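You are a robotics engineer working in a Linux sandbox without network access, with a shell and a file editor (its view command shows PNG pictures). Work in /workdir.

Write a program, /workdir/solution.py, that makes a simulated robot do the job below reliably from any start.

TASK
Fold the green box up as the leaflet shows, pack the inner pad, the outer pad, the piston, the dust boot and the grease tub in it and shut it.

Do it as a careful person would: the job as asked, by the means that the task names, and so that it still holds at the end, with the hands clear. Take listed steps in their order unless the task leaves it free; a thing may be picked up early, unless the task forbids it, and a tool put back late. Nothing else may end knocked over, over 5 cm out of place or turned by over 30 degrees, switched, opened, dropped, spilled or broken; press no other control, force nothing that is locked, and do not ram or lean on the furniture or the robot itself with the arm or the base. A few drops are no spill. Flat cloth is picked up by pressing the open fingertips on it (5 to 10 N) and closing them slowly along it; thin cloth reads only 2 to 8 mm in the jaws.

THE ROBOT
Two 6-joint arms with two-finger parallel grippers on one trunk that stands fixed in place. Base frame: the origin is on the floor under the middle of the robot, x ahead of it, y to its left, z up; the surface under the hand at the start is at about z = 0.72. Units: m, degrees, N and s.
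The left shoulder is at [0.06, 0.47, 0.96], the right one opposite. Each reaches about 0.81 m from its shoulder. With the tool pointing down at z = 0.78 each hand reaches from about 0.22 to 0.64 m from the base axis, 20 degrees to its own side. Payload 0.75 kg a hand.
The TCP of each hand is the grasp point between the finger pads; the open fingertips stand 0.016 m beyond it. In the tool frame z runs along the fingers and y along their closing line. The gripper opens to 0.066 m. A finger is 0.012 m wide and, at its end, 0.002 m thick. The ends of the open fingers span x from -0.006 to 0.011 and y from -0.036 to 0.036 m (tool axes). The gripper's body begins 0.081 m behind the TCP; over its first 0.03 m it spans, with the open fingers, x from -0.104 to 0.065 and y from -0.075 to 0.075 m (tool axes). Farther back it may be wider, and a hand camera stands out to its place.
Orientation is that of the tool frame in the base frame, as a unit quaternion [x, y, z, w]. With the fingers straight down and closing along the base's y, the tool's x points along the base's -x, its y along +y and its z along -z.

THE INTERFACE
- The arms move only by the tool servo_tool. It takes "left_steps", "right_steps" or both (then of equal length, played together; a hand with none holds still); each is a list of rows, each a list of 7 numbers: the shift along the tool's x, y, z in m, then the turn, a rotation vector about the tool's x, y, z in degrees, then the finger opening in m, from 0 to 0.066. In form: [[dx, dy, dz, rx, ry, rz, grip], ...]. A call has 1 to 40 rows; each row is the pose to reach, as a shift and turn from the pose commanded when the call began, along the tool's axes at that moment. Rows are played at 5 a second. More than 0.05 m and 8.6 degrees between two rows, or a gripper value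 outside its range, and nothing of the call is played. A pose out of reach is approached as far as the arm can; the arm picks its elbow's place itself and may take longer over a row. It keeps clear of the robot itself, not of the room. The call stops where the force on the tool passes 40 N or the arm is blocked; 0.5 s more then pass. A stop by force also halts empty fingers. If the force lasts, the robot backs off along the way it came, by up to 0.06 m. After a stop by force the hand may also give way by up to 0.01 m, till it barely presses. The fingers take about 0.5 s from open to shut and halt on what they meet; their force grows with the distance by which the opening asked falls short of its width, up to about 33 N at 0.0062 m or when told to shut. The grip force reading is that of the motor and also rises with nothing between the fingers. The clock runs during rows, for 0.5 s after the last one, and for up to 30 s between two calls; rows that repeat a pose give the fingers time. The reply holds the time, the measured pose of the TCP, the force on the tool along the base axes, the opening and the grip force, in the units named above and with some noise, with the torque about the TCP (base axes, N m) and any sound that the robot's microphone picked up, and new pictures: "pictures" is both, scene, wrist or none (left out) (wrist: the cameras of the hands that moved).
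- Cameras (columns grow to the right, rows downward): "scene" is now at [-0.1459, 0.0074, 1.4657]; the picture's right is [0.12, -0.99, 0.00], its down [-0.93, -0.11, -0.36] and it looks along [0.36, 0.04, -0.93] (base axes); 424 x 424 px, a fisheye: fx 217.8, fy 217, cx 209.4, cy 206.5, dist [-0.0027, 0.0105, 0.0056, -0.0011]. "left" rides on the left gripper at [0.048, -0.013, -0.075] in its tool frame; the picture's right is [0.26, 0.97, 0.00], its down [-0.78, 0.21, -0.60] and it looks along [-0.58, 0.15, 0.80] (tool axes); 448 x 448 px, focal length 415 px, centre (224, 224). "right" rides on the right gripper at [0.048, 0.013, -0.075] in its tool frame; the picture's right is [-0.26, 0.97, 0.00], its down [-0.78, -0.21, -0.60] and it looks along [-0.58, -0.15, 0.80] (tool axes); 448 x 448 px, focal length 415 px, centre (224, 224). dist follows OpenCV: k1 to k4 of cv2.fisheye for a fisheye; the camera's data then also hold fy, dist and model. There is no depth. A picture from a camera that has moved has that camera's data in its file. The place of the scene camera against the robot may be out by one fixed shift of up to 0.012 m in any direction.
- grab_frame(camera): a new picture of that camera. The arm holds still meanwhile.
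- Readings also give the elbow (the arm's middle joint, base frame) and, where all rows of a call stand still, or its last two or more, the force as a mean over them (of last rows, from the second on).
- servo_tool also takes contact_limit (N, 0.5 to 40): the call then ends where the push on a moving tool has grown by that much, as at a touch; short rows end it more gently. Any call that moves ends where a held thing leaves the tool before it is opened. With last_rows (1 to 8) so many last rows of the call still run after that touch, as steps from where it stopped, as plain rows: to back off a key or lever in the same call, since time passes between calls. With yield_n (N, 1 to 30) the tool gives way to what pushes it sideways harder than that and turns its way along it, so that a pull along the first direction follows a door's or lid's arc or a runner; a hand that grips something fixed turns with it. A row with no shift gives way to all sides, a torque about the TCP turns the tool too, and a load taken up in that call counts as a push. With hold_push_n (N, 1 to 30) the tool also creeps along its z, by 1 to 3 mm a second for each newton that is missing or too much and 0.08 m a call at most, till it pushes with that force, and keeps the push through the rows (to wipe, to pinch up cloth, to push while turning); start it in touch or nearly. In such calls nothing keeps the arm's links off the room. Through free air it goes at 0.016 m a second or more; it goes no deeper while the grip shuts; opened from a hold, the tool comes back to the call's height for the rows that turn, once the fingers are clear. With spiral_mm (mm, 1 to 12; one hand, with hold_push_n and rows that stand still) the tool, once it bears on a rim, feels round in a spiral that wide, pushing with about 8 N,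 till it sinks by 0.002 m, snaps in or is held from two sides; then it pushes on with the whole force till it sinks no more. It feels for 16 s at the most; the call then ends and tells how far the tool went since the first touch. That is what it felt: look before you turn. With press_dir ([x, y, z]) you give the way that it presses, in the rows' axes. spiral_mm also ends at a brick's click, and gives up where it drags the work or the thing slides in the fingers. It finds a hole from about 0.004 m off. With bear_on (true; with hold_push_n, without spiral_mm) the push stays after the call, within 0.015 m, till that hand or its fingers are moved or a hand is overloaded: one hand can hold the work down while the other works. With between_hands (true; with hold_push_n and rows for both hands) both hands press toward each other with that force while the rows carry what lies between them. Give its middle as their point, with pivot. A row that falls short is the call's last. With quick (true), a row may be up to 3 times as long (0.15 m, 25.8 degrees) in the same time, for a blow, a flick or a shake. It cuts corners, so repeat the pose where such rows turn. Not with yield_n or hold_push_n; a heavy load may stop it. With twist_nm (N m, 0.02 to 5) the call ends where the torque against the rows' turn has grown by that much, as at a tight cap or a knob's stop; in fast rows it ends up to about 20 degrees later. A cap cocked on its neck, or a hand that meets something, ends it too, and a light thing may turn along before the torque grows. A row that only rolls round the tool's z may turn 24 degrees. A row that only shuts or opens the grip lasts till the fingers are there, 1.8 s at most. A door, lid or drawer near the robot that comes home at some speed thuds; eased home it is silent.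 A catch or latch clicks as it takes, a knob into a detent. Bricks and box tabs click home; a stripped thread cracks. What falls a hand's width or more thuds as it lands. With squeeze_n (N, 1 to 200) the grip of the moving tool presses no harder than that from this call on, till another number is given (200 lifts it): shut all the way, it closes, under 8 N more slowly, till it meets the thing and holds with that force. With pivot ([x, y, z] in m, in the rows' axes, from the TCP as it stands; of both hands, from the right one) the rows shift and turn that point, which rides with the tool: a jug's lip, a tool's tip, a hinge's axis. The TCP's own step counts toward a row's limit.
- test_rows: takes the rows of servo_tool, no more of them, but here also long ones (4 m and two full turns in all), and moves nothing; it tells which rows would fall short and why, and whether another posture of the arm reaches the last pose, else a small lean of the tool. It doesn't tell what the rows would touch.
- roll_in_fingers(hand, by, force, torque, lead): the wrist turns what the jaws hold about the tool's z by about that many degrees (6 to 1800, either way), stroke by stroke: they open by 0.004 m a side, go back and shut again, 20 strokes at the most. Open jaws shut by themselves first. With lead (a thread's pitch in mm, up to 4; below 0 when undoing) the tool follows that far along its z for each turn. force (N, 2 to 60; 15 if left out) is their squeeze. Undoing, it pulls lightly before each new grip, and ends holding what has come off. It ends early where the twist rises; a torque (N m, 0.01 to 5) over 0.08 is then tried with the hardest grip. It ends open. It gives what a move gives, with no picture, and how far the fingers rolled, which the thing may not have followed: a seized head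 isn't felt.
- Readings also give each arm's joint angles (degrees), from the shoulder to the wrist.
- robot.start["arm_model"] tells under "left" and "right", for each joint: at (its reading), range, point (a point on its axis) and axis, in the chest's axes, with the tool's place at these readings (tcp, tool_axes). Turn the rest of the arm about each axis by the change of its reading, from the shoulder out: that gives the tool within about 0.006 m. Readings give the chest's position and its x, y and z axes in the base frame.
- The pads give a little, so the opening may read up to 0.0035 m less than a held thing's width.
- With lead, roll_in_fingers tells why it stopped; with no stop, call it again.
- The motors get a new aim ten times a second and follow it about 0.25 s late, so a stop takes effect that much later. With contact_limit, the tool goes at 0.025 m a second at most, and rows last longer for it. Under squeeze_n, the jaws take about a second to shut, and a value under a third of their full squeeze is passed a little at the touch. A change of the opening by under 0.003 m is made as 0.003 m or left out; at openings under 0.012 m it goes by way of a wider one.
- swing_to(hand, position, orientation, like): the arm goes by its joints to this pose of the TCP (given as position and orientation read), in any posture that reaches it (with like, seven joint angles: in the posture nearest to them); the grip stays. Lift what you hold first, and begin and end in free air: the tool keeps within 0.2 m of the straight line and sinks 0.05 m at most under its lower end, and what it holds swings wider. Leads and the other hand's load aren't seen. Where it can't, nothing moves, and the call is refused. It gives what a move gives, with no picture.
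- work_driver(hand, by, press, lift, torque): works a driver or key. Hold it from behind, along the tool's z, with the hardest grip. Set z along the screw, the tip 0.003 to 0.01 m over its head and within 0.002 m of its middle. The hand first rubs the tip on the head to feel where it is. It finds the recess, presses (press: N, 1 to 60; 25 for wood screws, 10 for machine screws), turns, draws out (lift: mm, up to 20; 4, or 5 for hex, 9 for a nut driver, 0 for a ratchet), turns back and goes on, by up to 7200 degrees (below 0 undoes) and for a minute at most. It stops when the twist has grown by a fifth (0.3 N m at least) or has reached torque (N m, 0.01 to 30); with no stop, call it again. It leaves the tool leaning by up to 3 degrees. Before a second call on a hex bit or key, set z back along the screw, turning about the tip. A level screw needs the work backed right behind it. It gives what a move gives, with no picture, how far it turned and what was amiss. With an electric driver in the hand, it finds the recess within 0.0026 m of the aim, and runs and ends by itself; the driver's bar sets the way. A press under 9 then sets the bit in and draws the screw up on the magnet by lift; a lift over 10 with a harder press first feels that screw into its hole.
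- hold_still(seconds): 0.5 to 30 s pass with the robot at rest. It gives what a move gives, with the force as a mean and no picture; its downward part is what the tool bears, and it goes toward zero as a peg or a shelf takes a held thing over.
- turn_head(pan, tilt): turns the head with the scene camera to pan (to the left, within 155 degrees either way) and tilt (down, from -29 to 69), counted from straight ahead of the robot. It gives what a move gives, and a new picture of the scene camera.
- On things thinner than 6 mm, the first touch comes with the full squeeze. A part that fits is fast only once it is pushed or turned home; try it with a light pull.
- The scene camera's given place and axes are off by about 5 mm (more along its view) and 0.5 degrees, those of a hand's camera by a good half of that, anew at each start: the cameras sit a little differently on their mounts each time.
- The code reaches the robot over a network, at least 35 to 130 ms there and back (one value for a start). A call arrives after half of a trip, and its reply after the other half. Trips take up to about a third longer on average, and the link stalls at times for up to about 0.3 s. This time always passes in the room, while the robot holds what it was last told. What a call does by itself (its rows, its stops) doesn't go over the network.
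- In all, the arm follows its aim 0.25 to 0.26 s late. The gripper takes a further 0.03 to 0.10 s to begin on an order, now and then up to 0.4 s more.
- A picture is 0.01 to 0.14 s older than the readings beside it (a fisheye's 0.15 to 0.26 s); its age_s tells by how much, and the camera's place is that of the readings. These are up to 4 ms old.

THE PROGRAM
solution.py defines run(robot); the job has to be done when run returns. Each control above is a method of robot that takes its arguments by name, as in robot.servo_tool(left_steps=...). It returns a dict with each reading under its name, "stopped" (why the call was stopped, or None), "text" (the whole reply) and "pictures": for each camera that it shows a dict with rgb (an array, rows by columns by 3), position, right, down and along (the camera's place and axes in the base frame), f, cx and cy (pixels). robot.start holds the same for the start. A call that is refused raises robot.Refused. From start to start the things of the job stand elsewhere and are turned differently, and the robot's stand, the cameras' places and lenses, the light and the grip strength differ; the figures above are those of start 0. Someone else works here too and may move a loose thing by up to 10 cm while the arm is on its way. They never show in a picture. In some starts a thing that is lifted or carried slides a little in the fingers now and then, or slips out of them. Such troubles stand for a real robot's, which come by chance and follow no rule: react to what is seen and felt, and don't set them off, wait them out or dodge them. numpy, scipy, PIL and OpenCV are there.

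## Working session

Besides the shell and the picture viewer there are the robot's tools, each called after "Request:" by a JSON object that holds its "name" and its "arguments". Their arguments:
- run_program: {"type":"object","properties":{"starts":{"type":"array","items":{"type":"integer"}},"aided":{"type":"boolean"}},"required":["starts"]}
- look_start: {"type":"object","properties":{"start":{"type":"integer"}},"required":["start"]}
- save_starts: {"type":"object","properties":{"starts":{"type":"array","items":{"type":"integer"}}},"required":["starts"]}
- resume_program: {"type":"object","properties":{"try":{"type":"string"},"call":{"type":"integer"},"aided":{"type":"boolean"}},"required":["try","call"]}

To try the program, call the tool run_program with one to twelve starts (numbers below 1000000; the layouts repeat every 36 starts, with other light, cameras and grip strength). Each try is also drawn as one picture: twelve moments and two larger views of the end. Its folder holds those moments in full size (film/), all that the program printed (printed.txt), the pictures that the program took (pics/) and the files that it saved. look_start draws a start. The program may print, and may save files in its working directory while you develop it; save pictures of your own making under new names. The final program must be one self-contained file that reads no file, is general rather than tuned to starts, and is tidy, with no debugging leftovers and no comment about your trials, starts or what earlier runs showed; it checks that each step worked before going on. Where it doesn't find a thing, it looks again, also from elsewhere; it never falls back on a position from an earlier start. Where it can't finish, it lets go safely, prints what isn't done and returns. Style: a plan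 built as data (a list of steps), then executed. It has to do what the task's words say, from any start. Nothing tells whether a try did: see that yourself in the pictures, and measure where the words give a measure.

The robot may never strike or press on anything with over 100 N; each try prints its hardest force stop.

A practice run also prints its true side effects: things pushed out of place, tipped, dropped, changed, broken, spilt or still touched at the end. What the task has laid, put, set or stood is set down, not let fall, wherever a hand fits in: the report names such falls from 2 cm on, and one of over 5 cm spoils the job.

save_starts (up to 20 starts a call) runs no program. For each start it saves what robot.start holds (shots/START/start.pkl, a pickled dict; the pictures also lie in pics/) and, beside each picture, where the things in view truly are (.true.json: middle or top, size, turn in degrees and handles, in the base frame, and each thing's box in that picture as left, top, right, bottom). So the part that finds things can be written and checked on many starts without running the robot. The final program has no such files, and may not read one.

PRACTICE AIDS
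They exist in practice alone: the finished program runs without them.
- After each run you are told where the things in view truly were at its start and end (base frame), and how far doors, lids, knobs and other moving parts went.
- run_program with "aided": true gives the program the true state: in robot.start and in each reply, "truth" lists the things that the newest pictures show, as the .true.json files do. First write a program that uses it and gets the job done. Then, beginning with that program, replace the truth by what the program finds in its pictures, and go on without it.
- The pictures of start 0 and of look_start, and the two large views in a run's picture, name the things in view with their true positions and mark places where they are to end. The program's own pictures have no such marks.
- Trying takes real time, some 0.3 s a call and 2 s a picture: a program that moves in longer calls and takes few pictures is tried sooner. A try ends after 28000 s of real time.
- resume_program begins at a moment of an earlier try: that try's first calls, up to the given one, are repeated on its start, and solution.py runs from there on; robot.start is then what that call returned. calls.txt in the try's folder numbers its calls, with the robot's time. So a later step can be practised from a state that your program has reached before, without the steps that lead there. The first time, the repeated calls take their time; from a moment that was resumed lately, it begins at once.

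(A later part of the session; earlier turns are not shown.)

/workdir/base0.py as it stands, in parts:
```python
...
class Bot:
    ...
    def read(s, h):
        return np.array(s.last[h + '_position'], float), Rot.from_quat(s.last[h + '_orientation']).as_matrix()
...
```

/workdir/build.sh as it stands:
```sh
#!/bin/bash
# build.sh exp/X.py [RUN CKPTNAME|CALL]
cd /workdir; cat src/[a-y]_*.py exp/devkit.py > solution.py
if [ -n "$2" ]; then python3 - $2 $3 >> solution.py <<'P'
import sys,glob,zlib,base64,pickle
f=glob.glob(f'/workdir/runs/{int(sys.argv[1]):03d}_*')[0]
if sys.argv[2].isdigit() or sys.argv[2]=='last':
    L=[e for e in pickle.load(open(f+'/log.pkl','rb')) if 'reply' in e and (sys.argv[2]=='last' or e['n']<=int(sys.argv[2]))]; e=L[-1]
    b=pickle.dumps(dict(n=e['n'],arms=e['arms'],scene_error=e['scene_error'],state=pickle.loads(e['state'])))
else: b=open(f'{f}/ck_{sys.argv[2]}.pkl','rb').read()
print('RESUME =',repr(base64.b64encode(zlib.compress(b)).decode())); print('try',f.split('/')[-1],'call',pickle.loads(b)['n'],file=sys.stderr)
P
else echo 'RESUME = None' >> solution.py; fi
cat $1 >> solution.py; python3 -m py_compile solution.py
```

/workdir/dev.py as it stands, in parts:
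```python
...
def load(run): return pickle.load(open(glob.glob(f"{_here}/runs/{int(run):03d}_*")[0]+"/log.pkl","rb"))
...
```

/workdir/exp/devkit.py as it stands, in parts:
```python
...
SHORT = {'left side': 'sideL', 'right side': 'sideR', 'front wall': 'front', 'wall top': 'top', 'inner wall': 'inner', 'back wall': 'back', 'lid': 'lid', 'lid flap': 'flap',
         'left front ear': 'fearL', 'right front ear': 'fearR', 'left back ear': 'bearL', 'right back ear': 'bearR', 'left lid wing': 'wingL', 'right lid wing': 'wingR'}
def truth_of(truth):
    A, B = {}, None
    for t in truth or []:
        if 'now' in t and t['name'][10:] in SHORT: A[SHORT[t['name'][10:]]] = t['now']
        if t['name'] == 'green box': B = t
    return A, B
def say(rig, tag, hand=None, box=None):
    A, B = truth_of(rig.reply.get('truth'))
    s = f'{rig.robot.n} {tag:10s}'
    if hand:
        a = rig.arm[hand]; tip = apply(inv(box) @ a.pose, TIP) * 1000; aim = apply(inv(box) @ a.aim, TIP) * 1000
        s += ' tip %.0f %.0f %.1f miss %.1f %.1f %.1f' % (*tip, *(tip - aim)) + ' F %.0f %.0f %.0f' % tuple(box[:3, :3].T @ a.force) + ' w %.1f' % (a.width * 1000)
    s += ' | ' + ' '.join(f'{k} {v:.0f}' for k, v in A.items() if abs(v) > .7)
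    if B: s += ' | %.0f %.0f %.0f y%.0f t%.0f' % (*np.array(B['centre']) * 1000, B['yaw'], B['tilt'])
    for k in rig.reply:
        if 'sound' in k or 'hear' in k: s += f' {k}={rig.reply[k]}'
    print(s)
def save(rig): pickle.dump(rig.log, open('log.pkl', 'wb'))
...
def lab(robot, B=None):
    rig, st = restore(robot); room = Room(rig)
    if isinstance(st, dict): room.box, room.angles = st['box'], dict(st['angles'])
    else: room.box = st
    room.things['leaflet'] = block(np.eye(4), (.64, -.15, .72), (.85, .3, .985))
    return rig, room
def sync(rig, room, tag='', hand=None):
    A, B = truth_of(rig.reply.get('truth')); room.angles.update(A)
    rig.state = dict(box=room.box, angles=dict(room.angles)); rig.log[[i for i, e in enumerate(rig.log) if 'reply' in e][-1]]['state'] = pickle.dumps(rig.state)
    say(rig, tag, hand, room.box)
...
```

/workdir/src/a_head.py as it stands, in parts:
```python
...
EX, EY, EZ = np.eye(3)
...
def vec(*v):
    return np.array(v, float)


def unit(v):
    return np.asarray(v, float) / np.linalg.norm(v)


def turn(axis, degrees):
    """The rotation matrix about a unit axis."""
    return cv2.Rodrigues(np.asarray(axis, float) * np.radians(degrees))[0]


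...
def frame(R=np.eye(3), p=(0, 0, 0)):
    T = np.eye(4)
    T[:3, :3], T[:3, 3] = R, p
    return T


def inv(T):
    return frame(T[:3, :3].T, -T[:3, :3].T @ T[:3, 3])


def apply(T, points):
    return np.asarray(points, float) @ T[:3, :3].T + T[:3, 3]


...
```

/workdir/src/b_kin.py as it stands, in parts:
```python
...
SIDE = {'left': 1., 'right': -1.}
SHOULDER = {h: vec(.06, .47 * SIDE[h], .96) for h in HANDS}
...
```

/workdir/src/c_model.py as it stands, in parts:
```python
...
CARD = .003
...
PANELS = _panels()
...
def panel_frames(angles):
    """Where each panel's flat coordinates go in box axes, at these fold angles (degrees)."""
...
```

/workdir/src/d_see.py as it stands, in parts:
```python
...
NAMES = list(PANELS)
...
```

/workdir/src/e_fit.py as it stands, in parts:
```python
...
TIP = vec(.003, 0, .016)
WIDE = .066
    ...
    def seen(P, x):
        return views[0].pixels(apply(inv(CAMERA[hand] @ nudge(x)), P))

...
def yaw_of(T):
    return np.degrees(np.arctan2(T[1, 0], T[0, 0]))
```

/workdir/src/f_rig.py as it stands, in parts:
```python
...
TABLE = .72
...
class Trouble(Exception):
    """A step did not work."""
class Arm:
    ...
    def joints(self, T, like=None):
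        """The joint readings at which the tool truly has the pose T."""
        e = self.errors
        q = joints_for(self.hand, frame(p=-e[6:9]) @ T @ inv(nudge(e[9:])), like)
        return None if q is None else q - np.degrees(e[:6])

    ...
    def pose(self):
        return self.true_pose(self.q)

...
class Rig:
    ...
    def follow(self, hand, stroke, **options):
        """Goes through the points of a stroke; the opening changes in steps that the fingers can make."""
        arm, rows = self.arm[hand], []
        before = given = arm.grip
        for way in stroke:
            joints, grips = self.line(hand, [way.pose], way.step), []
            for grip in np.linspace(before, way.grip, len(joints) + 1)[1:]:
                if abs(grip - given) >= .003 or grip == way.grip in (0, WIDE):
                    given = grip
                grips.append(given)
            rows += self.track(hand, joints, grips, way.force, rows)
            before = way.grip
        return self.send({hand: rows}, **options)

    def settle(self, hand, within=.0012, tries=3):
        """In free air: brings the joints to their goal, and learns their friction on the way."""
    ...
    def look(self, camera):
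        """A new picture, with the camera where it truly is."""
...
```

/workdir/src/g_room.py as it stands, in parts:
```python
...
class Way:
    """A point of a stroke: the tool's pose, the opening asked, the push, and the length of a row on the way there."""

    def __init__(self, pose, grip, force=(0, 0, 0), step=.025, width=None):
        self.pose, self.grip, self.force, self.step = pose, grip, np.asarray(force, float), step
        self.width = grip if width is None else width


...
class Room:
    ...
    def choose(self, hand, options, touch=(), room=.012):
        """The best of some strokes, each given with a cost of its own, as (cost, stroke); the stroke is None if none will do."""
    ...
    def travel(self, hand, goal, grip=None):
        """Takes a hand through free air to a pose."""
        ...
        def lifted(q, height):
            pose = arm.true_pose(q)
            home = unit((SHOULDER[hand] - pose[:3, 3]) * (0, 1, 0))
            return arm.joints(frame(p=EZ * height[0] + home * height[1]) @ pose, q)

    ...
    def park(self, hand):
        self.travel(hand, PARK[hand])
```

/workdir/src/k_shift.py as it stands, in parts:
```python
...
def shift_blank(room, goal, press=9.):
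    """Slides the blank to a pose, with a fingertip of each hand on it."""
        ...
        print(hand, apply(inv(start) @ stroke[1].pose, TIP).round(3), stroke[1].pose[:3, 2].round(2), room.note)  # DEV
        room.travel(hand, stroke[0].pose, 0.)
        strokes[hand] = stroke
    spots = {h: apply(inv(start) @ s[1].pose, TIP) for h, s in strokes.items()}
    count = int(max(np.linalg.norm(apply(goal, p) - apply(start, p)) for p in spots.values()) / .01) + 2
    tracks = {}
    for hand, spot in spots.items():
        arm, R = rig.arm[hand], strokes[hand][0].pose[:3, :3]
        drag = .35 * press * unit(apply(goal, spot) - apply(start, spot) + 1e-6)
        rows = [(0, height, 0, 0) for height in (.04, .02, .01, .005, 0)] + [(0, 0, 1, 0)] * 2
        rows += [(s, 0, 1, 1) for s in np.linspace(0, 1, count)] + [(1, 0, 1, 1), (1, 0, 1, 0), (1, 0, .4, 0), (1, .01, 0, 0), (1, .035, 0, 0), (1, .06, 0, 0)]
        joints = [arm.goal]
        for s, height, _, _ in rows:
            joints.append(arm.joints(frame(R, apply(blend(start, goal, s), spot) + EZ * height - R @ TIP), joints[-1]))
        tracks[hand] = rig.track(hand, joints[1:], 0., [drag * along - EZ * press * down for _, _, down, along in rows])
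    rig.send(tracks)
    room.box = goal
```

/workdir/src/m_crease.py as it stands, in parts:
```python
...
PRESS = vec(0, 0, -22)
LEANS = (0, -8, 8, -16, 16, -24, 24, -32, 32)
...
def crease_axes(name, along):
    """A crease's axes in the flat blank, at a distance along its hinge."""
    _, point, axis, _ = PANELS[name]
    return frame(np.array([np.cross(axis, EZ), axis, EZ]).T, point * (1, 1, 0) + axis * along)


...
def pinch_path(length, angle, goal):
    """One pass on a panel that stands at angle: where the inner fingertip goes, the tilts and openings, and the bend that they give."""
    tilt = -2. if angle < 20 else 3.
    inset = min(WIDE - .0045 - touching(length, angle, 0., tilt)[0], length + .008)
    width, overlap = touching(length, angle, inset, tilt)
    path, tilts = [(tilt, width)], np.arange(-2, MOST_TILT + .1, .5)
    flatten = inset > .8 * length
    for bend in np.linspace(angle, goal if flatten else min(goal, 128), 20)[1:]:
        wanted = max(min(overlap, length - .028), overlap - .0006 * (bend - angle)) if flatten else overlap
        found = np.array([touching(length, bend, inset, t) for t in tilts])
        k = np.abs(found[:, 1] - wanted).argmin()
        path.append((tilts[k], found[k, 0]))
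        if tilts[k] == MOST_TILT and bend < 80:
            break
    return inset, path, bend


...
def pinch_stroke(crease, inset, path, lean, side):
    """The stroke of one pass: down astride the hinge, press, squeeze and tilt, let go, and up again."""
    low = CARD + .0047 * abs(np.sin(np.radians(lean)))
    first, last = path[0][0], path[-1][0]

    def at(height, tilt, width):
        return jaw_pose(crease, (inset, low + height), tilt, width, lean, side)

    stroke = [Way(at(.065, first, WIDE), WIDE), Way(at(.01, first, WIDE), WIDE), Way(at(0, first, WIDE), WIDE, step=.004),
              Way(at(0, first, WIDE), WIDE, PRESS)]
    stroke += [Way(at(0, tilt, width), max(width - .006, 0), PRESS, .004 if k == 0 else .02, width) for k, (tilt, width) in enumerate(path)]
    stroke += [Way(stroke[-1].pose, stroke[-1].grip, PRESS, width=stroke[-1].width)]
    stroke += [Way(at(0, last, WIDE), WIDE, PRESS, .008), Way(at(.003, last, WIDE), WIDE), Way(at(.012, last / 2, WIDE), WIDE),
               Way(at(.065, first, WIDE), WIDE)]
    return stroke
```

Request:
{"name": "resume_program", "arguments": {"try": "006_start34", "call": 26, "aided": true}}

```text
start 34: the program ran to its end; ended at 88 s after 20 calls; force stops 0; side effects: none; picture: runs/020_start34/film.png
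truly, at the start (base frame, m): green box middle [0.419, 0.02, 0.721], turned -4.0 degrees; inner pad middle [0.285, -0.14, 0.728], turned -55.0 degrees; green box inside top [0.419, 0.022, 0.723], turned -4.0 degrees; outer pad middle [0.587, -0.21, 0.728], turned -152.0 degrees; piston middle [0.32, -0.273, 0.733], turned 165.0 degrees; dust boot middle [0.4, -0.21, 0.728], turned -4.0 degrees; grease tub middle [0.615, -0.116, 0.732], turned -122.0 degrees; green box back wall middle [0.426, 0.12, 0.721], turned to -0.0 degrees (shut 90.0, open 0.0); green box left side middle [0.293, 0.028, 0.721], turned to 0.0 degrees (shut 90.0, open 0.0); green box front wall middle [0.412, -0.081, 0.721], turned to -0.0 degrees (shut 90.0, open 0.0); green box right side middle [0.544, 0.011, 0.721], turned to 0.0 degrees (shut 90.0, open 0.0); green box left back ear middle [0.3, 0.128, 0.721], turned to 0.0 degrees (shut 90.0, open 0.0); green box right back ear middle [0.551, 0.111, 0.721], turned to 0.0 degrees (shut 90.0, open 0.0); green box wall top middle [0.41, -0.108, 0.721], turned to -0.0 degrees (shut 90.0, open 0.0); green box lid middle [0.432, 0.216, 0.721], turned to 0.0 degrees (shut 90.0, open 0.0); green box left front ear middle [0.286, -0.074, 0.721], turned to -0.0 degrees (shut 90.0, open 0.0)
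truly, at the end (base frame, m): green box middle [0.438, 0.166, 0.722], turned 29.0 degrees; inner pad middle [0.285, -0.14, 0.728], turned -55.0 degrees; green box inside top [0.437, 0.167, 0.723], turned 29.0 degrees; outer pad middle [0.587, -0.21, 0.728], turned -152.0 degrees; piston middle [0.32, -0.273, 0.733], turned 165.0 degrees; dust boot middle [0.4, -0.21, 0.728], turned -4.0 degrees; green box lid middle [0.343, 0.337, 0.721], turned to 0.0 degrees (shut 90.0, open 0.0); green box left front ear middle [0.378, 0.015, 0.722], turned to 0.1 degrees (shut 90.0, open 0.0); green box inner wall middle [0.514, 0.03, 0.721], turned to 0.1 degrees (shut 90.0, open 0.0); green box wall top middle [0.5, 0.054, 0.722], turned to -0.1 degrees (shut 90.0, open 0.0); green box back wall middle [0.389, 0.254, 0.722], turned to -0.0 degrees (shut 90.0, open 0.0); green box front wall middle [0.487, 0.078, 0.722], turned to 0.0 degrees (shut 90.0, open 0.0); green box left lid wing middle [0.24, 0.284, 0.722], turned to 0.7 degrees (shut 90.0, open 0.0); green box lid flap middle [0.298, 0.417, 0.722], turned to 0.4 degrees (shut 90.0, open 0.0); green box left back ear middle [0.28, 0.192, 0.722], turned to 0.1 degrees (shut 90.0, open 0.0); green box right lid wing middle [0.442, 0.396, 0.722], turned to 0.2 degrees (shut 90.0, open 0.0)
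truly, parts that move: green box back wall turns from 90 (shut) to 0 (open) degrees: -0 at the start, -0 to -0 on the way, -0 at the end; green box left side turns from 90 (shut) to 0 (open) degrees: 0 at the start, 0 to 0.2 on the way, 0.2 at the end; green box front wall turns from 90 (shut) to 0 (open) degrees: -0 at the start, -0.1 to -0 on the way, 0 at the end; green box right side turns from 90 (shut) to 0 (open) degrees: 0 at the start, 0 to 0 on the way, 0 at the end; green box left back ear turns from 90 (shut) to 0 (open) degrees: 0 at the start, 0 to 0.1 on the way, 0.1 at the end; green box right back ear turns from 90 (shut) to 0 (open) degrees: 0 at the start, 0 to 0.1 on the way, 0.1 at the end; green box wall top turns from 90 (shut) to 0 (open) degrees: -0 at the start, -0.2 to -0 on the way, -0.1 at the end; green box lid turns from 90 (shut) to 0 (open) degrees: 0 at the start, 0 to 0 on the way, 0 at the end
left [-0.     0.17   0.003] [ 0.  0. -1.] cost 0.00 slack 28 gap 79 q [36. 35. 90.  2. 55. -0.]
right [ 0.    -0.15   0.003] [ 0.  0. -1.] cost 0.00 slack 19 gap 79 q [45. 38. 84.  0. 56. -1.]
29 shifted    |  | 408 72 722 y0 t0
   relook [ 2.9 -0. ] -1.3 1 0.33
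   relook [ 4.2 -6.6] 0.5 31 0.56
[0.40693682 0.07328423 0.72      ] -0.8389120173835276
solution.py:17: RuntimeWarning: invalid value encountered in divide
  return np.asarray(v, float) / np.linalg.norm(v)
32 parked     |  | 408 72 722 y0 t0
left [0.    0.17  0.003] [ 0.  0. -1.] cost 0.00 slack 19 gap 79 q [ 32.  28. 103.   2.  49.   0.]
right [-0.075 -0.15   0.003] [ 0.12  0.17 -0.98] cost 0.63 slack 16 gap 64 q [ 56.  30. 100.  -0.  36.   4.]
35 shifted    |  | 423 149 722 y20 t0
   relook [ 0.6 -0. ] -0.1 2 0.12
   relook [ 0.5 -3.5] 0.2 13 0.16
[0.42248905 0.15729616 0.72      ] 25.116952106376374
left [-0.     0.17   0.003] [ 0.  0. -1.] cost 0.00 slack 20 gap 79 q [ 28.  16. 124.   2.  39.  -4.]
right [-0.075 -0.15   0.003] [ 0.12  0.17 -0.98] cost 0.63 slack 16 gap 60 q [52. 48. 66.  1. 53. -1.]
40 shifted    |  | 420 82 722 y2 t0
   relook [0. 0.] 0.0 0 0.0
   relook [0.  2.7] 1.6 20 0.21
[0.4000201  0.08267757 0.72      ] 1.643032293901466
43 parked     |  | 420 82 722 y2 t0
left [-0.     0.17   0.003] [ 0.  0. -1.] cost 0.00 slack 17 gap 72 q [ 32.  25. 108.   2.  47.  -1.]
right [-0.075 -0.15   0.003] [ 0.13  0.17 -0.98] cost 1.52 slack 10 gap 56 q [ 56.  31.  99.  -1.  37. 141.]
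46 shifted    |  | 438 166 722 y29 t0
```

```bash
cd /workdir && cat >> exp/devkit.py <<'E'
def truth_pose(truth, angles):
    A, B = truth_of(truth); F = panel_frames({**angles, **A}); a, b = [], []
    for t in truth or []:
        n = 'floor' if t['name'] == 'green box' else SHORT.get(t['name'][10:]) if 'now' in t else None
        if n and n not in ('inner',):
            o = PANELS[n][3]; a.append(apply(F[n], (*(o.min(0) + o.max(0)) / 2, CARD / 2))[:2]); b.append(t['centre'][:2])
    if len(a) < 3: return None
    a, b = np.array(a), np.array(b); u, v = a - a.mean(0), b - b.mean(0)
    R = turn(EZ, np.degrees(np.arctan2((u[:, 0] * v[:, 1] - u[:, 1] * v[:, 0]).sum(), (u * v).sum())))
    return frame(R, (*(b.mean(0) - R[:2, :2] @ a.mean(0)), TABLE))
GAUGE = np.eye(4)
def cheat(rig, room, cam='scene'):
    if cam: rig.look(cam); truth = rig.log[-1]['truth']
    else: truth = rig.reply.get('truth')
    room.angles.update(truth_of(truth)[0]); T = truth_pose(truth, room.angles)
    if T is not None: room.box = GAUGE @ T
E
cat > /tmp/t.py <<'E'
from dev import *
exec(open('exp/devkit.py').read())
L=load(6); ck=pickle.load(open(glob.glob('runs/006*/ck_cal.pkl')[0],'rb'))
for e in L:
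    if 'snap' in e:
        T=truth_pose(e['truth'],{}); 
        if T is not None: print(T[:2,3]*1000,yaw_of(T))
print(ck['state'][:2,3]*1000,yaw_of(ck['state']))
E
PYTHONPATH=. python3 /tmp/t.py
```

```text
Traceback (most recent call last):
  File "/tmp/t.py", line 1, in <module>
    from dev import *
  File "/workdir/dev.py", line 3, in <module>
    for _f in sorted(glob.glob(_here+'/src/[a-y]_*.py')): exec(compile(open(_f).read(),_f,'exec'))
                                                          ~~~~^^^^^^^^^^^^^^^^^^^^^^^^^^^^^^^^^^^^
  File "/workdir/src/a_head.py", line 2, in <module>
    import cv2
ModuleNotFoundError: No module named 'cv2'
```

```bash
cd /workdir && echo $PYTHONPATH; PYTHONPATH=.:$PYTHONPATH python3 /tmp/t.py
```

```text
[418.747  20.414] -3.8761142393519696
[418.771  20.435] -3.875408239529913
[418.747  20.414] -3.8761142393519696
[418.733  19.752] -3.9278592796106477
[418.604  19.677] -3.8442494843388695
[418.691  19.662] -3.878342817192978
[418.021  20.776] -4.281060564122752
[423.387  26.158] -3.690119509300535
[423.387  26.158] -3.690119509300535
[472.602  15.362] 0.7695138106495768
[472.463  15.309] 0.7137925396749346
[416.552  20.928] -4.237601198232109
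```

```bash
cd /workdir && cat > /tmp/t.py <<'E'
from dev import *
exec(open('exp/devkit.py').read())
L=load(6); B=frame(turn(EZ,-3.88),(.4187,.0202,.72)); seen={}
for e in L:
    if 'snap' in e:
        for t in e['truth']:
            if t['name'].startswith('green') and 'centre' in t and t['name'] not in seen:
                seen[t['name']]=1; n=SHORT.get(t['name'][10:],'floor'); o=PANELS[n][3]
                print(n,(apply(inv(B),t['centre'])*1000).round(1),((o.min(0)+o.max(0))*500).round(1))
        print(e['snap'],[SHORT.get(t['name'][10:],t['name']) for t in e['truth'] if t['name'].startswith('green')])
E
python3 /tmp/t.py
```

```text
floor [ 0.3 -0.2  1. ] [0. 0.]
back [  0.5 100.1   1. ] [  0.  100.6]
lid [  0.  196.3   1. ] [  0.  196.3]
wingL [-115.5  199.4    1. ] [-117.1  195.3]
bearL [-125.7   99.5    1. ] [-125.8  100.8]
flap [ -0.1 286.5   1. ] [  0.  287.5]
wingR [115.1 199.    1. ] [117.1 195.3]
bearR [125.9  99.5   1. ] [125.8 100.8]
sideL [-125.9   -0.7    1. ] [-125.4    0. ]
sideR [125.6  -0.7   1. ] [125.4   0. ]
left ['green box', 'green box inside', 'back', 'lid', 'wingL', 'bearL', 'flap', 'wingR', 'bearR', 'sideL', 'sideR']
front [   0.2 -101.4    1. ] [   0.  -100.6]
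left ['green box', 'green box inside', 'back', 'lid', 'bearL', 'bearR', 'sideL', 'sideR', 'wingL', 'wingR', 'front']
left ['green box', 'green box inside', 'back', 'bearL', 'lid', 'wingL', 'sideL', 'bearR', 'wingR', 'flap', 'sideR']
inner [  -0.2 -155.6    1. ] [   0.  -155.4]
top [  -0.  -128.5    1. ] [   0.  -128.1]
fearL [-126. -103.    1.] [-125.8 -102.8]
fearR [ 125.6 -102.9    1. ] [ 125.8 -102.8]
right ['green box', 'green box inside', 'inner', 'top', 'front', 'fearL', 'fearR', 'sideL', 'sideR', 'back']
right ['green box', 'green box inside', 'fearL', 'inner', 'top', 'front', 'sideL', 'fearR', 'bearL', 'sideR']
right ['green box', 'green box inside', 'fearL', 'top', 'front', 'inner', 'sideL', 'fearR', 'bearL', 'back', 'sideR']
scene ['green box', 'green box inside', 'flap', 'wingL', 'lid']
left ['green box', 'green box inside', 'sideL', 'front', 'bearL', 'top', 'inner', 'fearL', 'fearR', 'sideR', 'back']
scene ['green box', 'green box inside', 'sideL', 'front', 'bearL', 'top', 'inner', 'fearL', 'fearR', 'sideR', 'back']
left ['green box', 'green box inside', 'bearL', 'sideL', 'front', 'fearL', 'back', 'top', 'inner', 'wingL', 'lid']
scene ['green box', 'green box inside', 'bearL', 'sideL', 'front', 'fearL', 'back', 'top', 'inner', 'wingL', 'lid']
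```

```bash
cd /workdir && python3 - <<'E'
def sub(p,a,b):
    s=open(p).read(); assert a in s,(p,a); open(p,'w').write(s.replace(a,b))
sub('exp/devkit.py',"n not in ('inner',)","n[:4] != 'wing'")
sub('exp/devkit.py',"GAUGE = np.eye(4)","GAUGE = frame(turn(EZ, -4.24), (.41655, .02093, 0)) @ inv(frame(turn(EZ, -3.88), (.4187, .0202, 0)))")
sub('src/g_room.py','''the push, and the length of a row on the way there."""

    def __init__(self, pose, grip, force=(0, 0, 0), step=.025, width=None):
        self.pose, self.grip, self.force, self.step = pose, grip, np.asarray(force, float), step''','''the push, the length of a row on the way there,
    the opening expected, and how many rows it stays."""

    def __init__(self, pose, grip, force=(0, 0, 0), step=.025, width=None, wait=0):
        self.pose, self.grip, self.force, self.step, self.wait = pose, grip, np.asarray(force, float), step, wait''')
sub('src/f_rig.py',"            before = way.grip\n","            rows += rows[-1:] * way.wait\n            before = way.grip\n")
sub('src/g_room.py',"home = unit((SHOULDER[hand] - pose[:3, 3]) * (0, 1, 0))\n            return arm.joints(frame(p=EZ * height[0] + home * height[1]) @ pose, q)","return arm.joints(frame(p=(0, SIDE[hand] * height[1], height[0])) @ pose, q)")
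sub('src/k_shift.py',"drag = .35","drag = .6")
sub('src/m_crease.py','''              Way(at(0, first, WIDE), WIDE, PRESS)]
    stroke += [Way(at(0, tilt, width), max(width - .006, 0), PRESS, .004 if k == 0 else .02, width) for k, (tilt, width) in enumerate(path)]
    stroke += [Way(stroke[-1].pose, stroke[-1].grip, PRESS, width=stroke[-1].width)]
''','''              Way(at(0, first, WIDE), WIDE, PRESS, wait=2)]
    stroke += [Way(at(0, tilt, width), max(width - .0068, 0), PRESS, .02, width, 3 * (k in (0, len(path) - 1))) for k, (tilt, width) in enumerate(path)]
''')
E
cat > exp/c1.py <<'E'
def crease(rig, room, h, name, length, goal, along=0., passes=3):
    for k in range(passes):
        inset, path, bend = pinch_path(length, room.angles.get(name, 0.), goal)
        def plan():
            C = room.box @ crease_axes(name, along)
            return room.choose(h, [(abs(lean) / 20, pinch_stroke(C, inset, path, lean, side)) for lean in LEANS for side in (1, -1)], NAMES)[1]
        s = plan(); print(name, 'pass', k, 'inset %.1f bend %.0f' % (inset * 1000, bend), s[0].pose[:3, 2].round(2), room.note)
        room.travel(h, s[0].pose, WIDE); cheat(rig, room, h); s = plan()
        rig.follow(h, s[:2]); rig.settle(h)
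        n = len(s)
        rig.follow(h, s[2:5]); sync(rig, room, 'grip', h)
        if rig.reply[h + '_grasp_force'] < 3: raise Trouble('no grip')
        rig.follow(h, s[5:5 + (n - 9) // 2]); sync(rig, room, 'half', h)
        rig.follow(h, s[5 + (n - 9) // 2:-4]); sync(rig, room, 'bent', h); print('   want w %.1f' % (path[-1][1] * 1000))
        rig.follow(h, s[-4:]); sync(rig, room, 'done', h)
        if bend >= goal: break
def run(robot):
    rig, room = lab(robot)
    try:
        shift_blank(room, frame(p=(.40, .08, TABLE))); room.park('right'); cheat(rig, room, 'left'); sync(rig, room, 'shifted')
        crease(rig, room, 'left', 'sideL', .0477, 145, .03)
        crease(rig, room, 'left', 'sideR', .0477, 145, -.03)
        crease(rig, room, 'left', 'wingL', .0398, 172, .012)
    except Trouble as e: print('TROUBLE', e)
    finally:
        save(rig)
E
sed -i "s/ + ' w %.1f' % (a.width \* 1000)/ + ' w %.1f g %.0f' % (a.width * 1000, rig.reply[hand + '_grasp_force'])/" exp/devkit.py
./build.sh exp/c1.py 6 cal
```

```text
try 006_start34 call 26
```

Request:
{"name": "resume_program", "arguments": {"try": "006_start34", "call": 26, "aided": true}}

```text
start 34: the program crashed; ended at 106 s after 35 calls; force stops 1, the hardest at 40 N; side effects: none; picture: runs/021_start34/film.png
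truly, at the start (base frame, m): green box middle [0.419, 0.02, 0.721], turned -4.0 degrees; inner pad middle [0.285, -0.14, 0.728], turned -55.0 degrees; green box inside top [0.419, 0.022, 0.723], turned -4.0 degrees; outer pad middle [0.587, -0.21, 0.728], turned -152.0 degrees; piston middle [0.32, -0.273, 0.733], turned 165.0 degrees; dust boot middle [0.4, -0.21, 0.728], turned -4.0 degrees; grease tub middle [0.615, -0.116, 0.732], turned -122.0 degrees; green box back wall middle [0.426, 0.12, 0.721], turned to -0.0 degrees (shut 90.0, open 0.0); green box left side middle [0.293, 0.028, 0.721], turned to 0.0 degrees (shut 90.0, open 0.0); green box front wall middle [0.412, -0.081, 0.721], turned to -0.0 degrees (shut 90.0, open 0.0); green box right side middle [0.544, 0.011, 0.721], turned to 0.0 degrees (shut 90.0, open 0.0); green box left back ear middle [0.3, 0.128, 0.721], turned to 0.0 degrees (shut 90.0, open 0.0); green box right back ear middle [0.551, 0.111, 0.721], turned to 0.0 degrees (shut 90.0, open 0.0); green box wall top middle [0.41, -0.108, 0.721], turned to -0.0 degrees (shut 90.0, open 0.0); green box lid middle [0.432, 0.216, 0.721], turned to 0.0 degrees (shut 90.0, open 0.0); green box left front ear middle [0.286, -0.074, 0.721], turned to -0.0 degrees (shut 90.0, open 0.0)
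truly, at the end (base frame, m): green box middle [0.435, 0.075, 0.721], turned 0.0 degrees; inner pad middle [0.285, -0.14, 0.728], turned -55.0 degrees; green box inside top [0.435, 0.077, 0.723], turned 0.0 degrees; outer pad middle [0.587, -0.21, 0.728], turned -152.0 degrees; piston middle [0.32, -0.273, 0.733], turned 165.0 degrees; dust boot middle [0.4, -0.21, 0.728], turned -4.0 degrees; grease tub middle [0.615, -0.116, 0.732], turned -122.0 degrees; green box left side middle [0.312, 0.076, 0.732], turned to 24.8 degrees (shut 90.0, open 0.0); green box left back ear middle [0.313, 0.176, 0.732], turned to 0.1 degrees (shut 90.0, open 0.0); green box left front ear middle [0.311, -0.026, 0.732], turned to 0.1 degrees (shut 90.0, open 0.0); green box back wall middle [0.436, 0.176, 0.722], turned to 0.0 degrees (shut 90.0, open 0.0); green box left lid wing middle [0.321, 0.275, 0.722], turned to 0.4 degrees (shut 90.0, open 0.0); green box front wall middle [0.435, -0.026, 0.722], turned to 0.5 degrees (shut 90.0, open 0.0); green box wall top middle [0.435, -0.053, 0.722], turned to -0.1 degrees (shut 90.0, open 0.0); green box lid middle [0.437, 0.271, 0.722], turned to -0.0 degrees (shut 90.0, open 0.0); green box inner wall middle [0.434, -0.08, 0.722], turned to 0.0 degrees (shut 90.0, open 0.0)
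truly, parts that move: green box back wall turns from 90 (shut) to 0 (open) degrees: -0 at the start, -0 to 0.4 on the way, 0 at the end; green box left side turns from 90 (shut) to 0 (open) degrees: 0 at the start, 0 to 39.2 on the way, 24.8 at the end; green box front wall turns from 90 (shut) to 0 (open) degrees: -0 at the start, -0 to 0.5 on the way, 0.5 at the end; green box right side turns from 90 (shut) to 0 (open) degrees: 0 at the start, 0 to 0.4 on the way, 0.4 at the end; green box left back ear turns from 90 (shut) to 0 (open) degrees: 0 at the start, 0 to 0.1 on the way, 0.1 at the end; green box right back ear turns from 90 (shut) to 0 (open) degrees: 0 at the start, 0 to 0.3 on the way, 0.3 at the end; green box wall top turns from 90 (shut) to 0 (open) degrees: -0 at the start, -0.1 to -0 on the way, -0.1 at the end; green box lid turns from 90 (shut) to 0 (open) degrees: 0 at the start, -0.4 to 0 on the way, -0 at the end
| 406 74 722 y-1 t0
sideL pass 0 inset 13.7 bend 61 [ 0.03 -0.14 -0.99] cost 0.42 slack 15 gap 20 q [ 56.  25. 108.   7.  39. -39.]
37 grip       tip -119 31 1.8 miss -0.9 1.3 -0.7 F -6 5 22 w 62.1 g 15 |  | 405 74 721 y-1 t0
38 half       tip -117 31 12.9 miss -1.0 1.4 -0.5 F -11 8 24 w 60.2 g 10 | sideL 26 | 405 74 721 y-1 t0
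39 bent       tip -109 31 20.5 miss -1.8 1.3 -2.5 F -15 6 25 w 47.4 g 0 | sideL 8 | 407 74 721 y-1 t0
   want w 54.9
40 done       tip -119 29 68.0 miss 2.0 -1.5 0.5 F 9 -11 -4 w 65.9 g 0 | sideL 8 | 408 74 721 y-1 t0
sideL pass 1 inset 14.7 bend 71 [ 0.03 -0.14 -0.99] cost 0.40 slack 14 gap 21 q [ 56.  25. 108.   7.  39. -40.]
47 grip       tip -120 32 1.7 miss -2.1 2.5 -0.8 F -9 11 23 w 61.4 g 13 | sideL 8 | 407 74 721 y-1 t0
48 half       tip -116 33 14.2 miss -1.8 2.5 -0.6 F -14 12 27 w 58.2 g 7 | sideL 39 | 407 74 721 y-1 t0
stopped: stopped in row 8 (left hand): the force on the tool passed its limit at 40 N (the readings are from after the stop); the commanded pose is now the measured one []
49 bent       tip -110 33 21.8 miss 0.0 0.0 0.0 F -8 7 2 w 45.8 g 0 | sideL 24 | 419 74 722 y-1 t0
   want w 52.0
50 done       tip -115 26 77.2 miss 4.6 -3.8 9.7 F 9 -12 -4 w 65.6 g 0 | sideL 24 | 425 73 721 y0 t0
sideL pass 2 inset 18.1 bend 128 [-0.06 -0.27 -0.96] cost 0.93 slack 14 gap 13 q [ 50.  23. 112.  24.  36. 122.]
58 grip       tip -116 30 4.7 miss -1.4 -0.2 -1.2 F -9 8 21 w 58.9 g 9 | sideL 24 | 425 73 721 y0 t0
59 half       tip -107 30 17.1 miss -3.5 0.2 -3.3 F -14 6 24 w 44.5 g 0 | sideL 25 | 427 73 721 y0 t0
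60 bent       tip -94 32 6.5 miss -5.2 2.3 -3.4 F -2 -2 23 w 7.0 g 0 | sideL 25 | 424 75 721 y0 t0
   want w 15.7
61 done       tip -112 25 83.0 miss 4.8 -5.2 12.0 F 10 -10 -4 w 65.6 g 0 | sideL 25 | 435 75 721 y0 t0
Traceback (most recent call last):
  File "solution.py", line 1095, in run
    crease(rig, room, 'left', 'sideR', .0477, 145, -.03)
    ~~~~~~^^^^^^^^^^^^^^^^^^^^^^^^^^^^^^^^^^^^^^^^^^^^^^
  File "solution.py", line 1080, in crease
    s = plan(); print(name, 'pass', k, 'inset %.1f bend %.0f' % (inset * 1000, bend), s[0].pose[:3, 2].round(2), room.note)
                                                                                      ~^^^
TypeError: 'NoneType' object is not subscriptable
```

```bash
cd /workdir && grep -n "" runs/021*/calls.txt | sed -n 27,36p | tr '\n' ';'; cat > exp/c3.py <<'E'
def run(robot):
    rig, room = lab(robot)
    h = 'left'
    def one(name, length, goal, along, P, sq, chunk):
        inset, path, bend = pinch_path(length, room.angles.get(name, 0.), goal)
        cheat(rig, room, h); C = room.box @ crease_axes(name, along)
        s = room.choose(h, [(abs(lean) / 20, pinch_stroke(C, inset, path, lean, side)) for lean in LEANS for side in (1, -1)], NAMES)[1]
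        print(name, 'inset %.1f bend %.0f' % (inset * 1000, bend), s[0].pose[:3, 2].round(2), room.note)
        room.travel(h, s[0].pose, WIDE); rig.follow(h, s[:2]); rig.settle(h)
        for w in s[3:]:
            if w.force[2]: w.force = vec(0, 0, -P)
        body = s[4:-4]
        for w in body: w.grip = max(0, w.width - .012)
        rig.follow(h, s[2:4]); rig.follow(h, body[:1], squeeze_n=sq); sync(rig, room, 'grip', h)
        for k in range(1, len(body), chunk):
            ok = rig.follow(h, body[k:k + chunk]); j = min(k + chunk, len(body)) - 1; sync(rig, room, 't%.0f w%.0f' % (path[j][0], path[j][1] * 1000), h)
            if not ok or rig.reply[h + '_grasp_force'] < 2: break
        back = [Way(w.pose, min(WIDE, w.width + .003), w.force, .02) for w in body[j::-1]]
        rig.follow(h, back + [s[3], s[1], s[0]]); sync(rig, room, 'done', h)
    try:
        one('sideL', .0477, 145, .03, 18, 10, 2)
        one('sideL', .0477, 145, .03, 18, 10, 3)
        one('sideL', .0477, 145, .03, 18, 12, 3)
    except Trouble as e: print('TROUBLE', e)
    finally:
        save(rig)
E
./build.sh exp/c3.py 21 32
```

```text
27:27 42.7 s servo_tool;28:28 46.3 s servo_tool;29:29 51.1 s servo_tool;30:30 55.0 s servo_tool;31:31 55.0 s grab_frame;32:32 57.4 s servo_tool;33:33 57.5 s grab_frame;34:34 58.9 s servo_tool;35:35 59.7 s servo_tool;36:36 60.9 s servo_tool;try 021_start34 call 32
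```

Request:
{"name": "resume_program", "arguments": {"try": "021_start34", "call": 32, "aided": true}}

```text
start 34: the program ran to its end; ended at 113 s after 36 calls; force stops 0; side effects: none; picture: runs/022_start34/film.png
truly, at the start (base frame, m): green box middle [0.419, 0.02, 0.721], turned -4.0 degrees; inner pad middle [0.285, -0.14, 0.728], turned -55.0 degrees; green box inside top [0.419, 0.022, 0.723], turned -4.0 degrees; outer pad middle [0.587, -0.21, 0.728], turned -152.0 degrees; piston middle [0.32, -0.273, 0.733], turned 165.0 degrees; dust boot middle [0.4, -0.21, 0.728], turned -4.0 degrees; grease tub middle [0.615, -0.116, 0.732], turned -122.0 degrees; green box back wall middle [0.426, 0.12, 0.721], turned to -0.0 degrees (shut 90.0, open 0.0); green box left side middle [0.293, 0.028, 0.721], turned to 0.0 degrees (shut 90.0, open 0.0); green box front wall middle [0.412, -0.081, 0.721], turned to -0.0 degrees (shut 90.0, open 0.0); green box right side middle [0.544, 0.011, 0.721], turned to 0.0 degrees (shut 90.0, open 0.0); green box left back ear middle [0.3, 0.128, 0.721], turned to 0.0 degrees (shut 90.0, open 0.0); green box right back ear middle [0.551, 0.111, 0.721], turned to 0.0 degrees (shut 90.0, open 0.0); green box wall top middle [0.41, -0.108, 0.721], turned to -0.0 degrees (shut 90.0, open 0.0); green box lid middle [0.432, 0.216, 0.721], turned to 0.0 degrees (shut 90.0, open 0.0); green box left front ear middle [0.286, -0.074, 0.721], turned to -0.0 degrees (shut 90.0, open 0.0)
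truly, at the end (base frame, m): green box middle [0.44, 0.076, 0.721], turned 0.0 degrees; inner pad middle [0.285, -0.14, 0.728], turned -55.0 degrees; green box inside top [0.44, 0.077, 0.723], turned 0.0 degrees; outer pad middle [0.587, -0.21, 0.728], turned -152.0 degrees; piston middle [0.32, -0.273, 0.733], turned 165.0 degrees; dust boot middle [0.4, -0.21, 0.728], turned -4.0 degrees; grease tub middle [0.615, -0.116, 0.732], turned -122.0 degrees; green box left side middle [0.317, 0.076, 0.733], turned to 28.9 degrees (shut 90.0, open 0.0); green box left back ear middle [0.317, 0.176, 0.733], turned to 0.1 degrees (shut 90.0, open 0.0); green box left front ear middle [0.317, -0.027, 0.733], turned to 0.2 degrees (shut 90.0, open 0.0); green box left lid wing middle [0.325, 0.275, 0.722], turned to 0.4 degrees (shut 90.0, open 0.0); green box front wall middle [0.44, -0.025, 0.722], turned to 0.2 degrees (shut 90.0, open 0.0); green box wall top middle [0.44, -0.052, 0.722], turned to -0.1 degrees (shut 90.0, open 0.0); green box lid middle [0.44, 0.272, 0.722], turned to -0.0 degrees (shut 90.0, open 0.0); green box inner wall middle [0.44, -0.079, 0.722], turned to 0.1 degrees (shut 90.0, open 0.0); green box right side middle [0.565, 0.076, 0.722], turned to 0.1 degrees (shut 90.0, open 0.0)
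truly, parts that move: green box back wall turns from 90 (shut) to 0 (open) degrees: -0 at the start, -0 to 0.2 on the way, 0 at the end; green box left side turns from 90 (shut) to 0 (open) degrees: 0 at the start, 0 to 59.3 on the way, 28.9 at the end; green box front wall turns from 90 (shut) to 0 (open) degrees: -0 at the start, -0 to 0.6 on the way, 0.2 at the end; green box right side turns from 90 (shut) to 0 (open) degrees: 0 at the start, 0 to 0.1 on the way, 0.1 at the end; green box left back ear turns from 90 (shut) to 0 (open) degrees: 0 at the start, 0 to 0.1 on the way, 0.1 at the end; green box right back ear turns from 90 (shut) to 0 (open) degrees: 0 at the start, 0 to 0.2 on the way, 0.2 at the end; green box wall top turns from 90 (shut) to 0 (open) degrees: -0 at the start, -0.1 to -0 on the way, -0.1 at the end; green box lid turns from 90 (shut) to 0 (open) degrees: 0 at the start, -0.3 to 0 on the way, -0 at the end
sideL inset 13.7 bend 61 [ 0.03 -0.14 -0.99] cost 0.40 slack 15 gap 20 q [ 56.  25. 108.   7.  39. -39.]
40 grip       tip -119 32 2.0 miss -0.5 1.9 -0.6 F -7 11 24 w 61.1 g 10 |  | 406 74 721 y-1 t0
41 t8 w61     tip -119 32 7.6 miss -0.7 1.8 -0.5 F -9 10 20 w 60.5 g 8 | sideL 13 | 406 74 721 y-1 t0
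42 t19 w60    tip -113 32 11.3 miss 3.2 2.2 -2.1 F -7 6 16 w 50.2 g 0 | sideL 2 | 406 74 721 y-1 t0
43 done       tip -119 32 65.0 miss 1.4 1.6 -2.5 F -2 3 -7 w 65.6 g 0 | sideL 2 | 408 74 721 y-1 t0
sideL inset 13.8 bend 62 [ 0.03 -0.14 -0.99] cost 0.40 slack 14 gap 22 q [ 56.  25. 108.   7.  39. -40.]
51 grip       tip -120 31 2.1 miss -1.2 1.3 -0.5 F -9 13 23 w 60.2 g 10 | sideL 2 | 408 74 721 y-1 t0
52 t14 w60    tip -118 31 10.1 miss -1.3 1.2 -0.6 F -12 11 23 w 58.9 g 10 | sideL 22 | 408 74 721 y-1 t0
53 t30 w58    tip -118 31 16.8 miss -4.9 1.1 -1.1 F -9 4 21 w 51.2 g 8 | sideL 38 | 409 74 721 y-1 t0
54 t45 w55    tip -115 31 20.6 miss -8.4 0.8 -2.4 F -18 10 25 w 44.5 g 6 | sideL 49 | 412 73 721 y0 t0
55 done       tip -122 30 67.7 miss -1.2 0.1 0.2 F -1 2 -8 w 65.9 g 0 | sideL 23 | 421 74 721 y0 t0
sideL inset 17.7 bend 128 [-0.05 -0.28 -0.96] cost 1.24 slack 12 gap 13 q [ 49.  24. 110.  23.  37. 122.]
64 grip       tip -118 32 5.0 miss -3.2 2.0 -0.9 F -6 8 20 w 55.7 g 10 | sideL 24 | 421 74 721 y0 t0
65 t15 w59    tip -116 32 10.1 miss -3.8 1.9 -1.9 F -11 8 20 w 53.8 g 6 | sideL 38 | 421 74 721 y0 t0
66 t27 w56    tip -114 32 14.7 miss -5.4 2.0 -2.3 F -16 9 22 w 49.6 g 5 | sideL 52 | 421 74 721 y0 t0
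stopped: stopped in row 3 (left hand): the held thing left the tool; the commanded pose is now the measured one []
67 t40 w52    tip -112 32 18.1 miss 0.0 0.0 0.0 F -4 1 2 w 42.2 g 3 | sideL 59 | 427 74 721 y0 t0
68 done       tip -113 27 81.0 miss 3.4 -3.5 9.9 F -2 2 -9 w 65.9 g 0 | sideL 29 | 440 76 721 y0 t0
```

```bash
cd /workdir && python3 - <<'E'
def sub(p,a,b):
    s=open(p).read(); assert a in s,(p,a); open(p,'w').write(s.replace(a,b))
sub('src/m_crease.py',"path, tilts = [(tilt, width)],","path, tilts = [(tilt, width, angle)],")
sub('src/m_crease.py',"path.append((tilts[k], found[k, 0]))","path.append((tilts[k], found[k, 0], bend))")
sub('src/m_crease.py',"for k, (tilt, width) in enumerate(path)]","for k, (tilt, width, _) in enumerate(path)]")
E
cat > exp/c3.py <<'E'
def run(robot):
    rig, room = lab(robot)
    h = 'left'
    def tell(tag):
        a = rig.arm[h]; sync(rig, room, tag, h)
    def one(name, length, goal, along, P=18, IN=4):
        inset, path, bend = pinch_path(length, room.angles.get(name, 0.), goal)
        cheat(rig, room, h); C = room.box @ crease_axes(name, along)
        s = room.choose(h, [(abs(lean) / 12, pinch_stroke(C, inset, path, lean, side)) for lean in LEANS for side in (1, -1)], NAMES)[1]
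        print(name, 'inset %.1f bend %.0f' % (inset * 1000, bend), s[0].pose[:3, 2].round(2), room.note)
        room.travel(h, s[0].pose, WIDE); rig.follow(h, s[:2]); rig.settle(h)
        body = s[4:-4]; s[3].force = vec(0, 0, -P)
        for w in body: w.grip = max(0, w.width - .012); w.force = C[:3, :3] @ (IN, 0, -P); w.wait = 0
        body[0].wait = 2
        rig.follow(h, s[2:4]); a = rig.arm[h]
        print('   tips', *[(apply(inv(C) @ a.pose, TIP + EY * k * a.width / 2) * 1000).round(1) for k in (-1, 1)])
        b = np.array([p[2] for p in path]); k0 = 0
        for top, sq in ((27, 10), (60, 6.5), (88, 7), (112, 12), (180, 16)):
            k1 = int((b <= top).sum())
            if k1 <= k0 + 1 and top < 180 or k1 == k0: continue
            ok = rig.follow(h, body[k0:k1], squeeze_n=sq); k0 = k1; tell('t%.0f w%.0f b%.0f' % (path[k1 - 1][0], path[k1 - 1][1] * 1000, b[k1 - 1]))
            if not ok or rig.reply[h + '_grasp_force'] < 2: break
        less = max(0, body[k0 - 1].width - a.width)
        back = [Way(w.pose, min(WIDE, w.width + .003 - less * j / k0), vec(0, 0, -P), .02) for j, w in list(enumerate(body))[k0 - 1::-1]]
        rig.follow(h, back + [s[3], s[1], s[0]]); tell('done')
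    try:
        for name, L, goal, along, want in (('sideL', .0477, 145, .05, 70), ('wingL', .0398, 172, .012, 84)):
            for k in range(4):
                if room.angles.get(name, 0) < want: one(name, L, goal, along)
    except Trouble as e: print('TROUBLE', e)
    finally:
        save(rig)
E
./build.sh exp/c3.py 21 32
```

```text
try 021_start34 call 32
```

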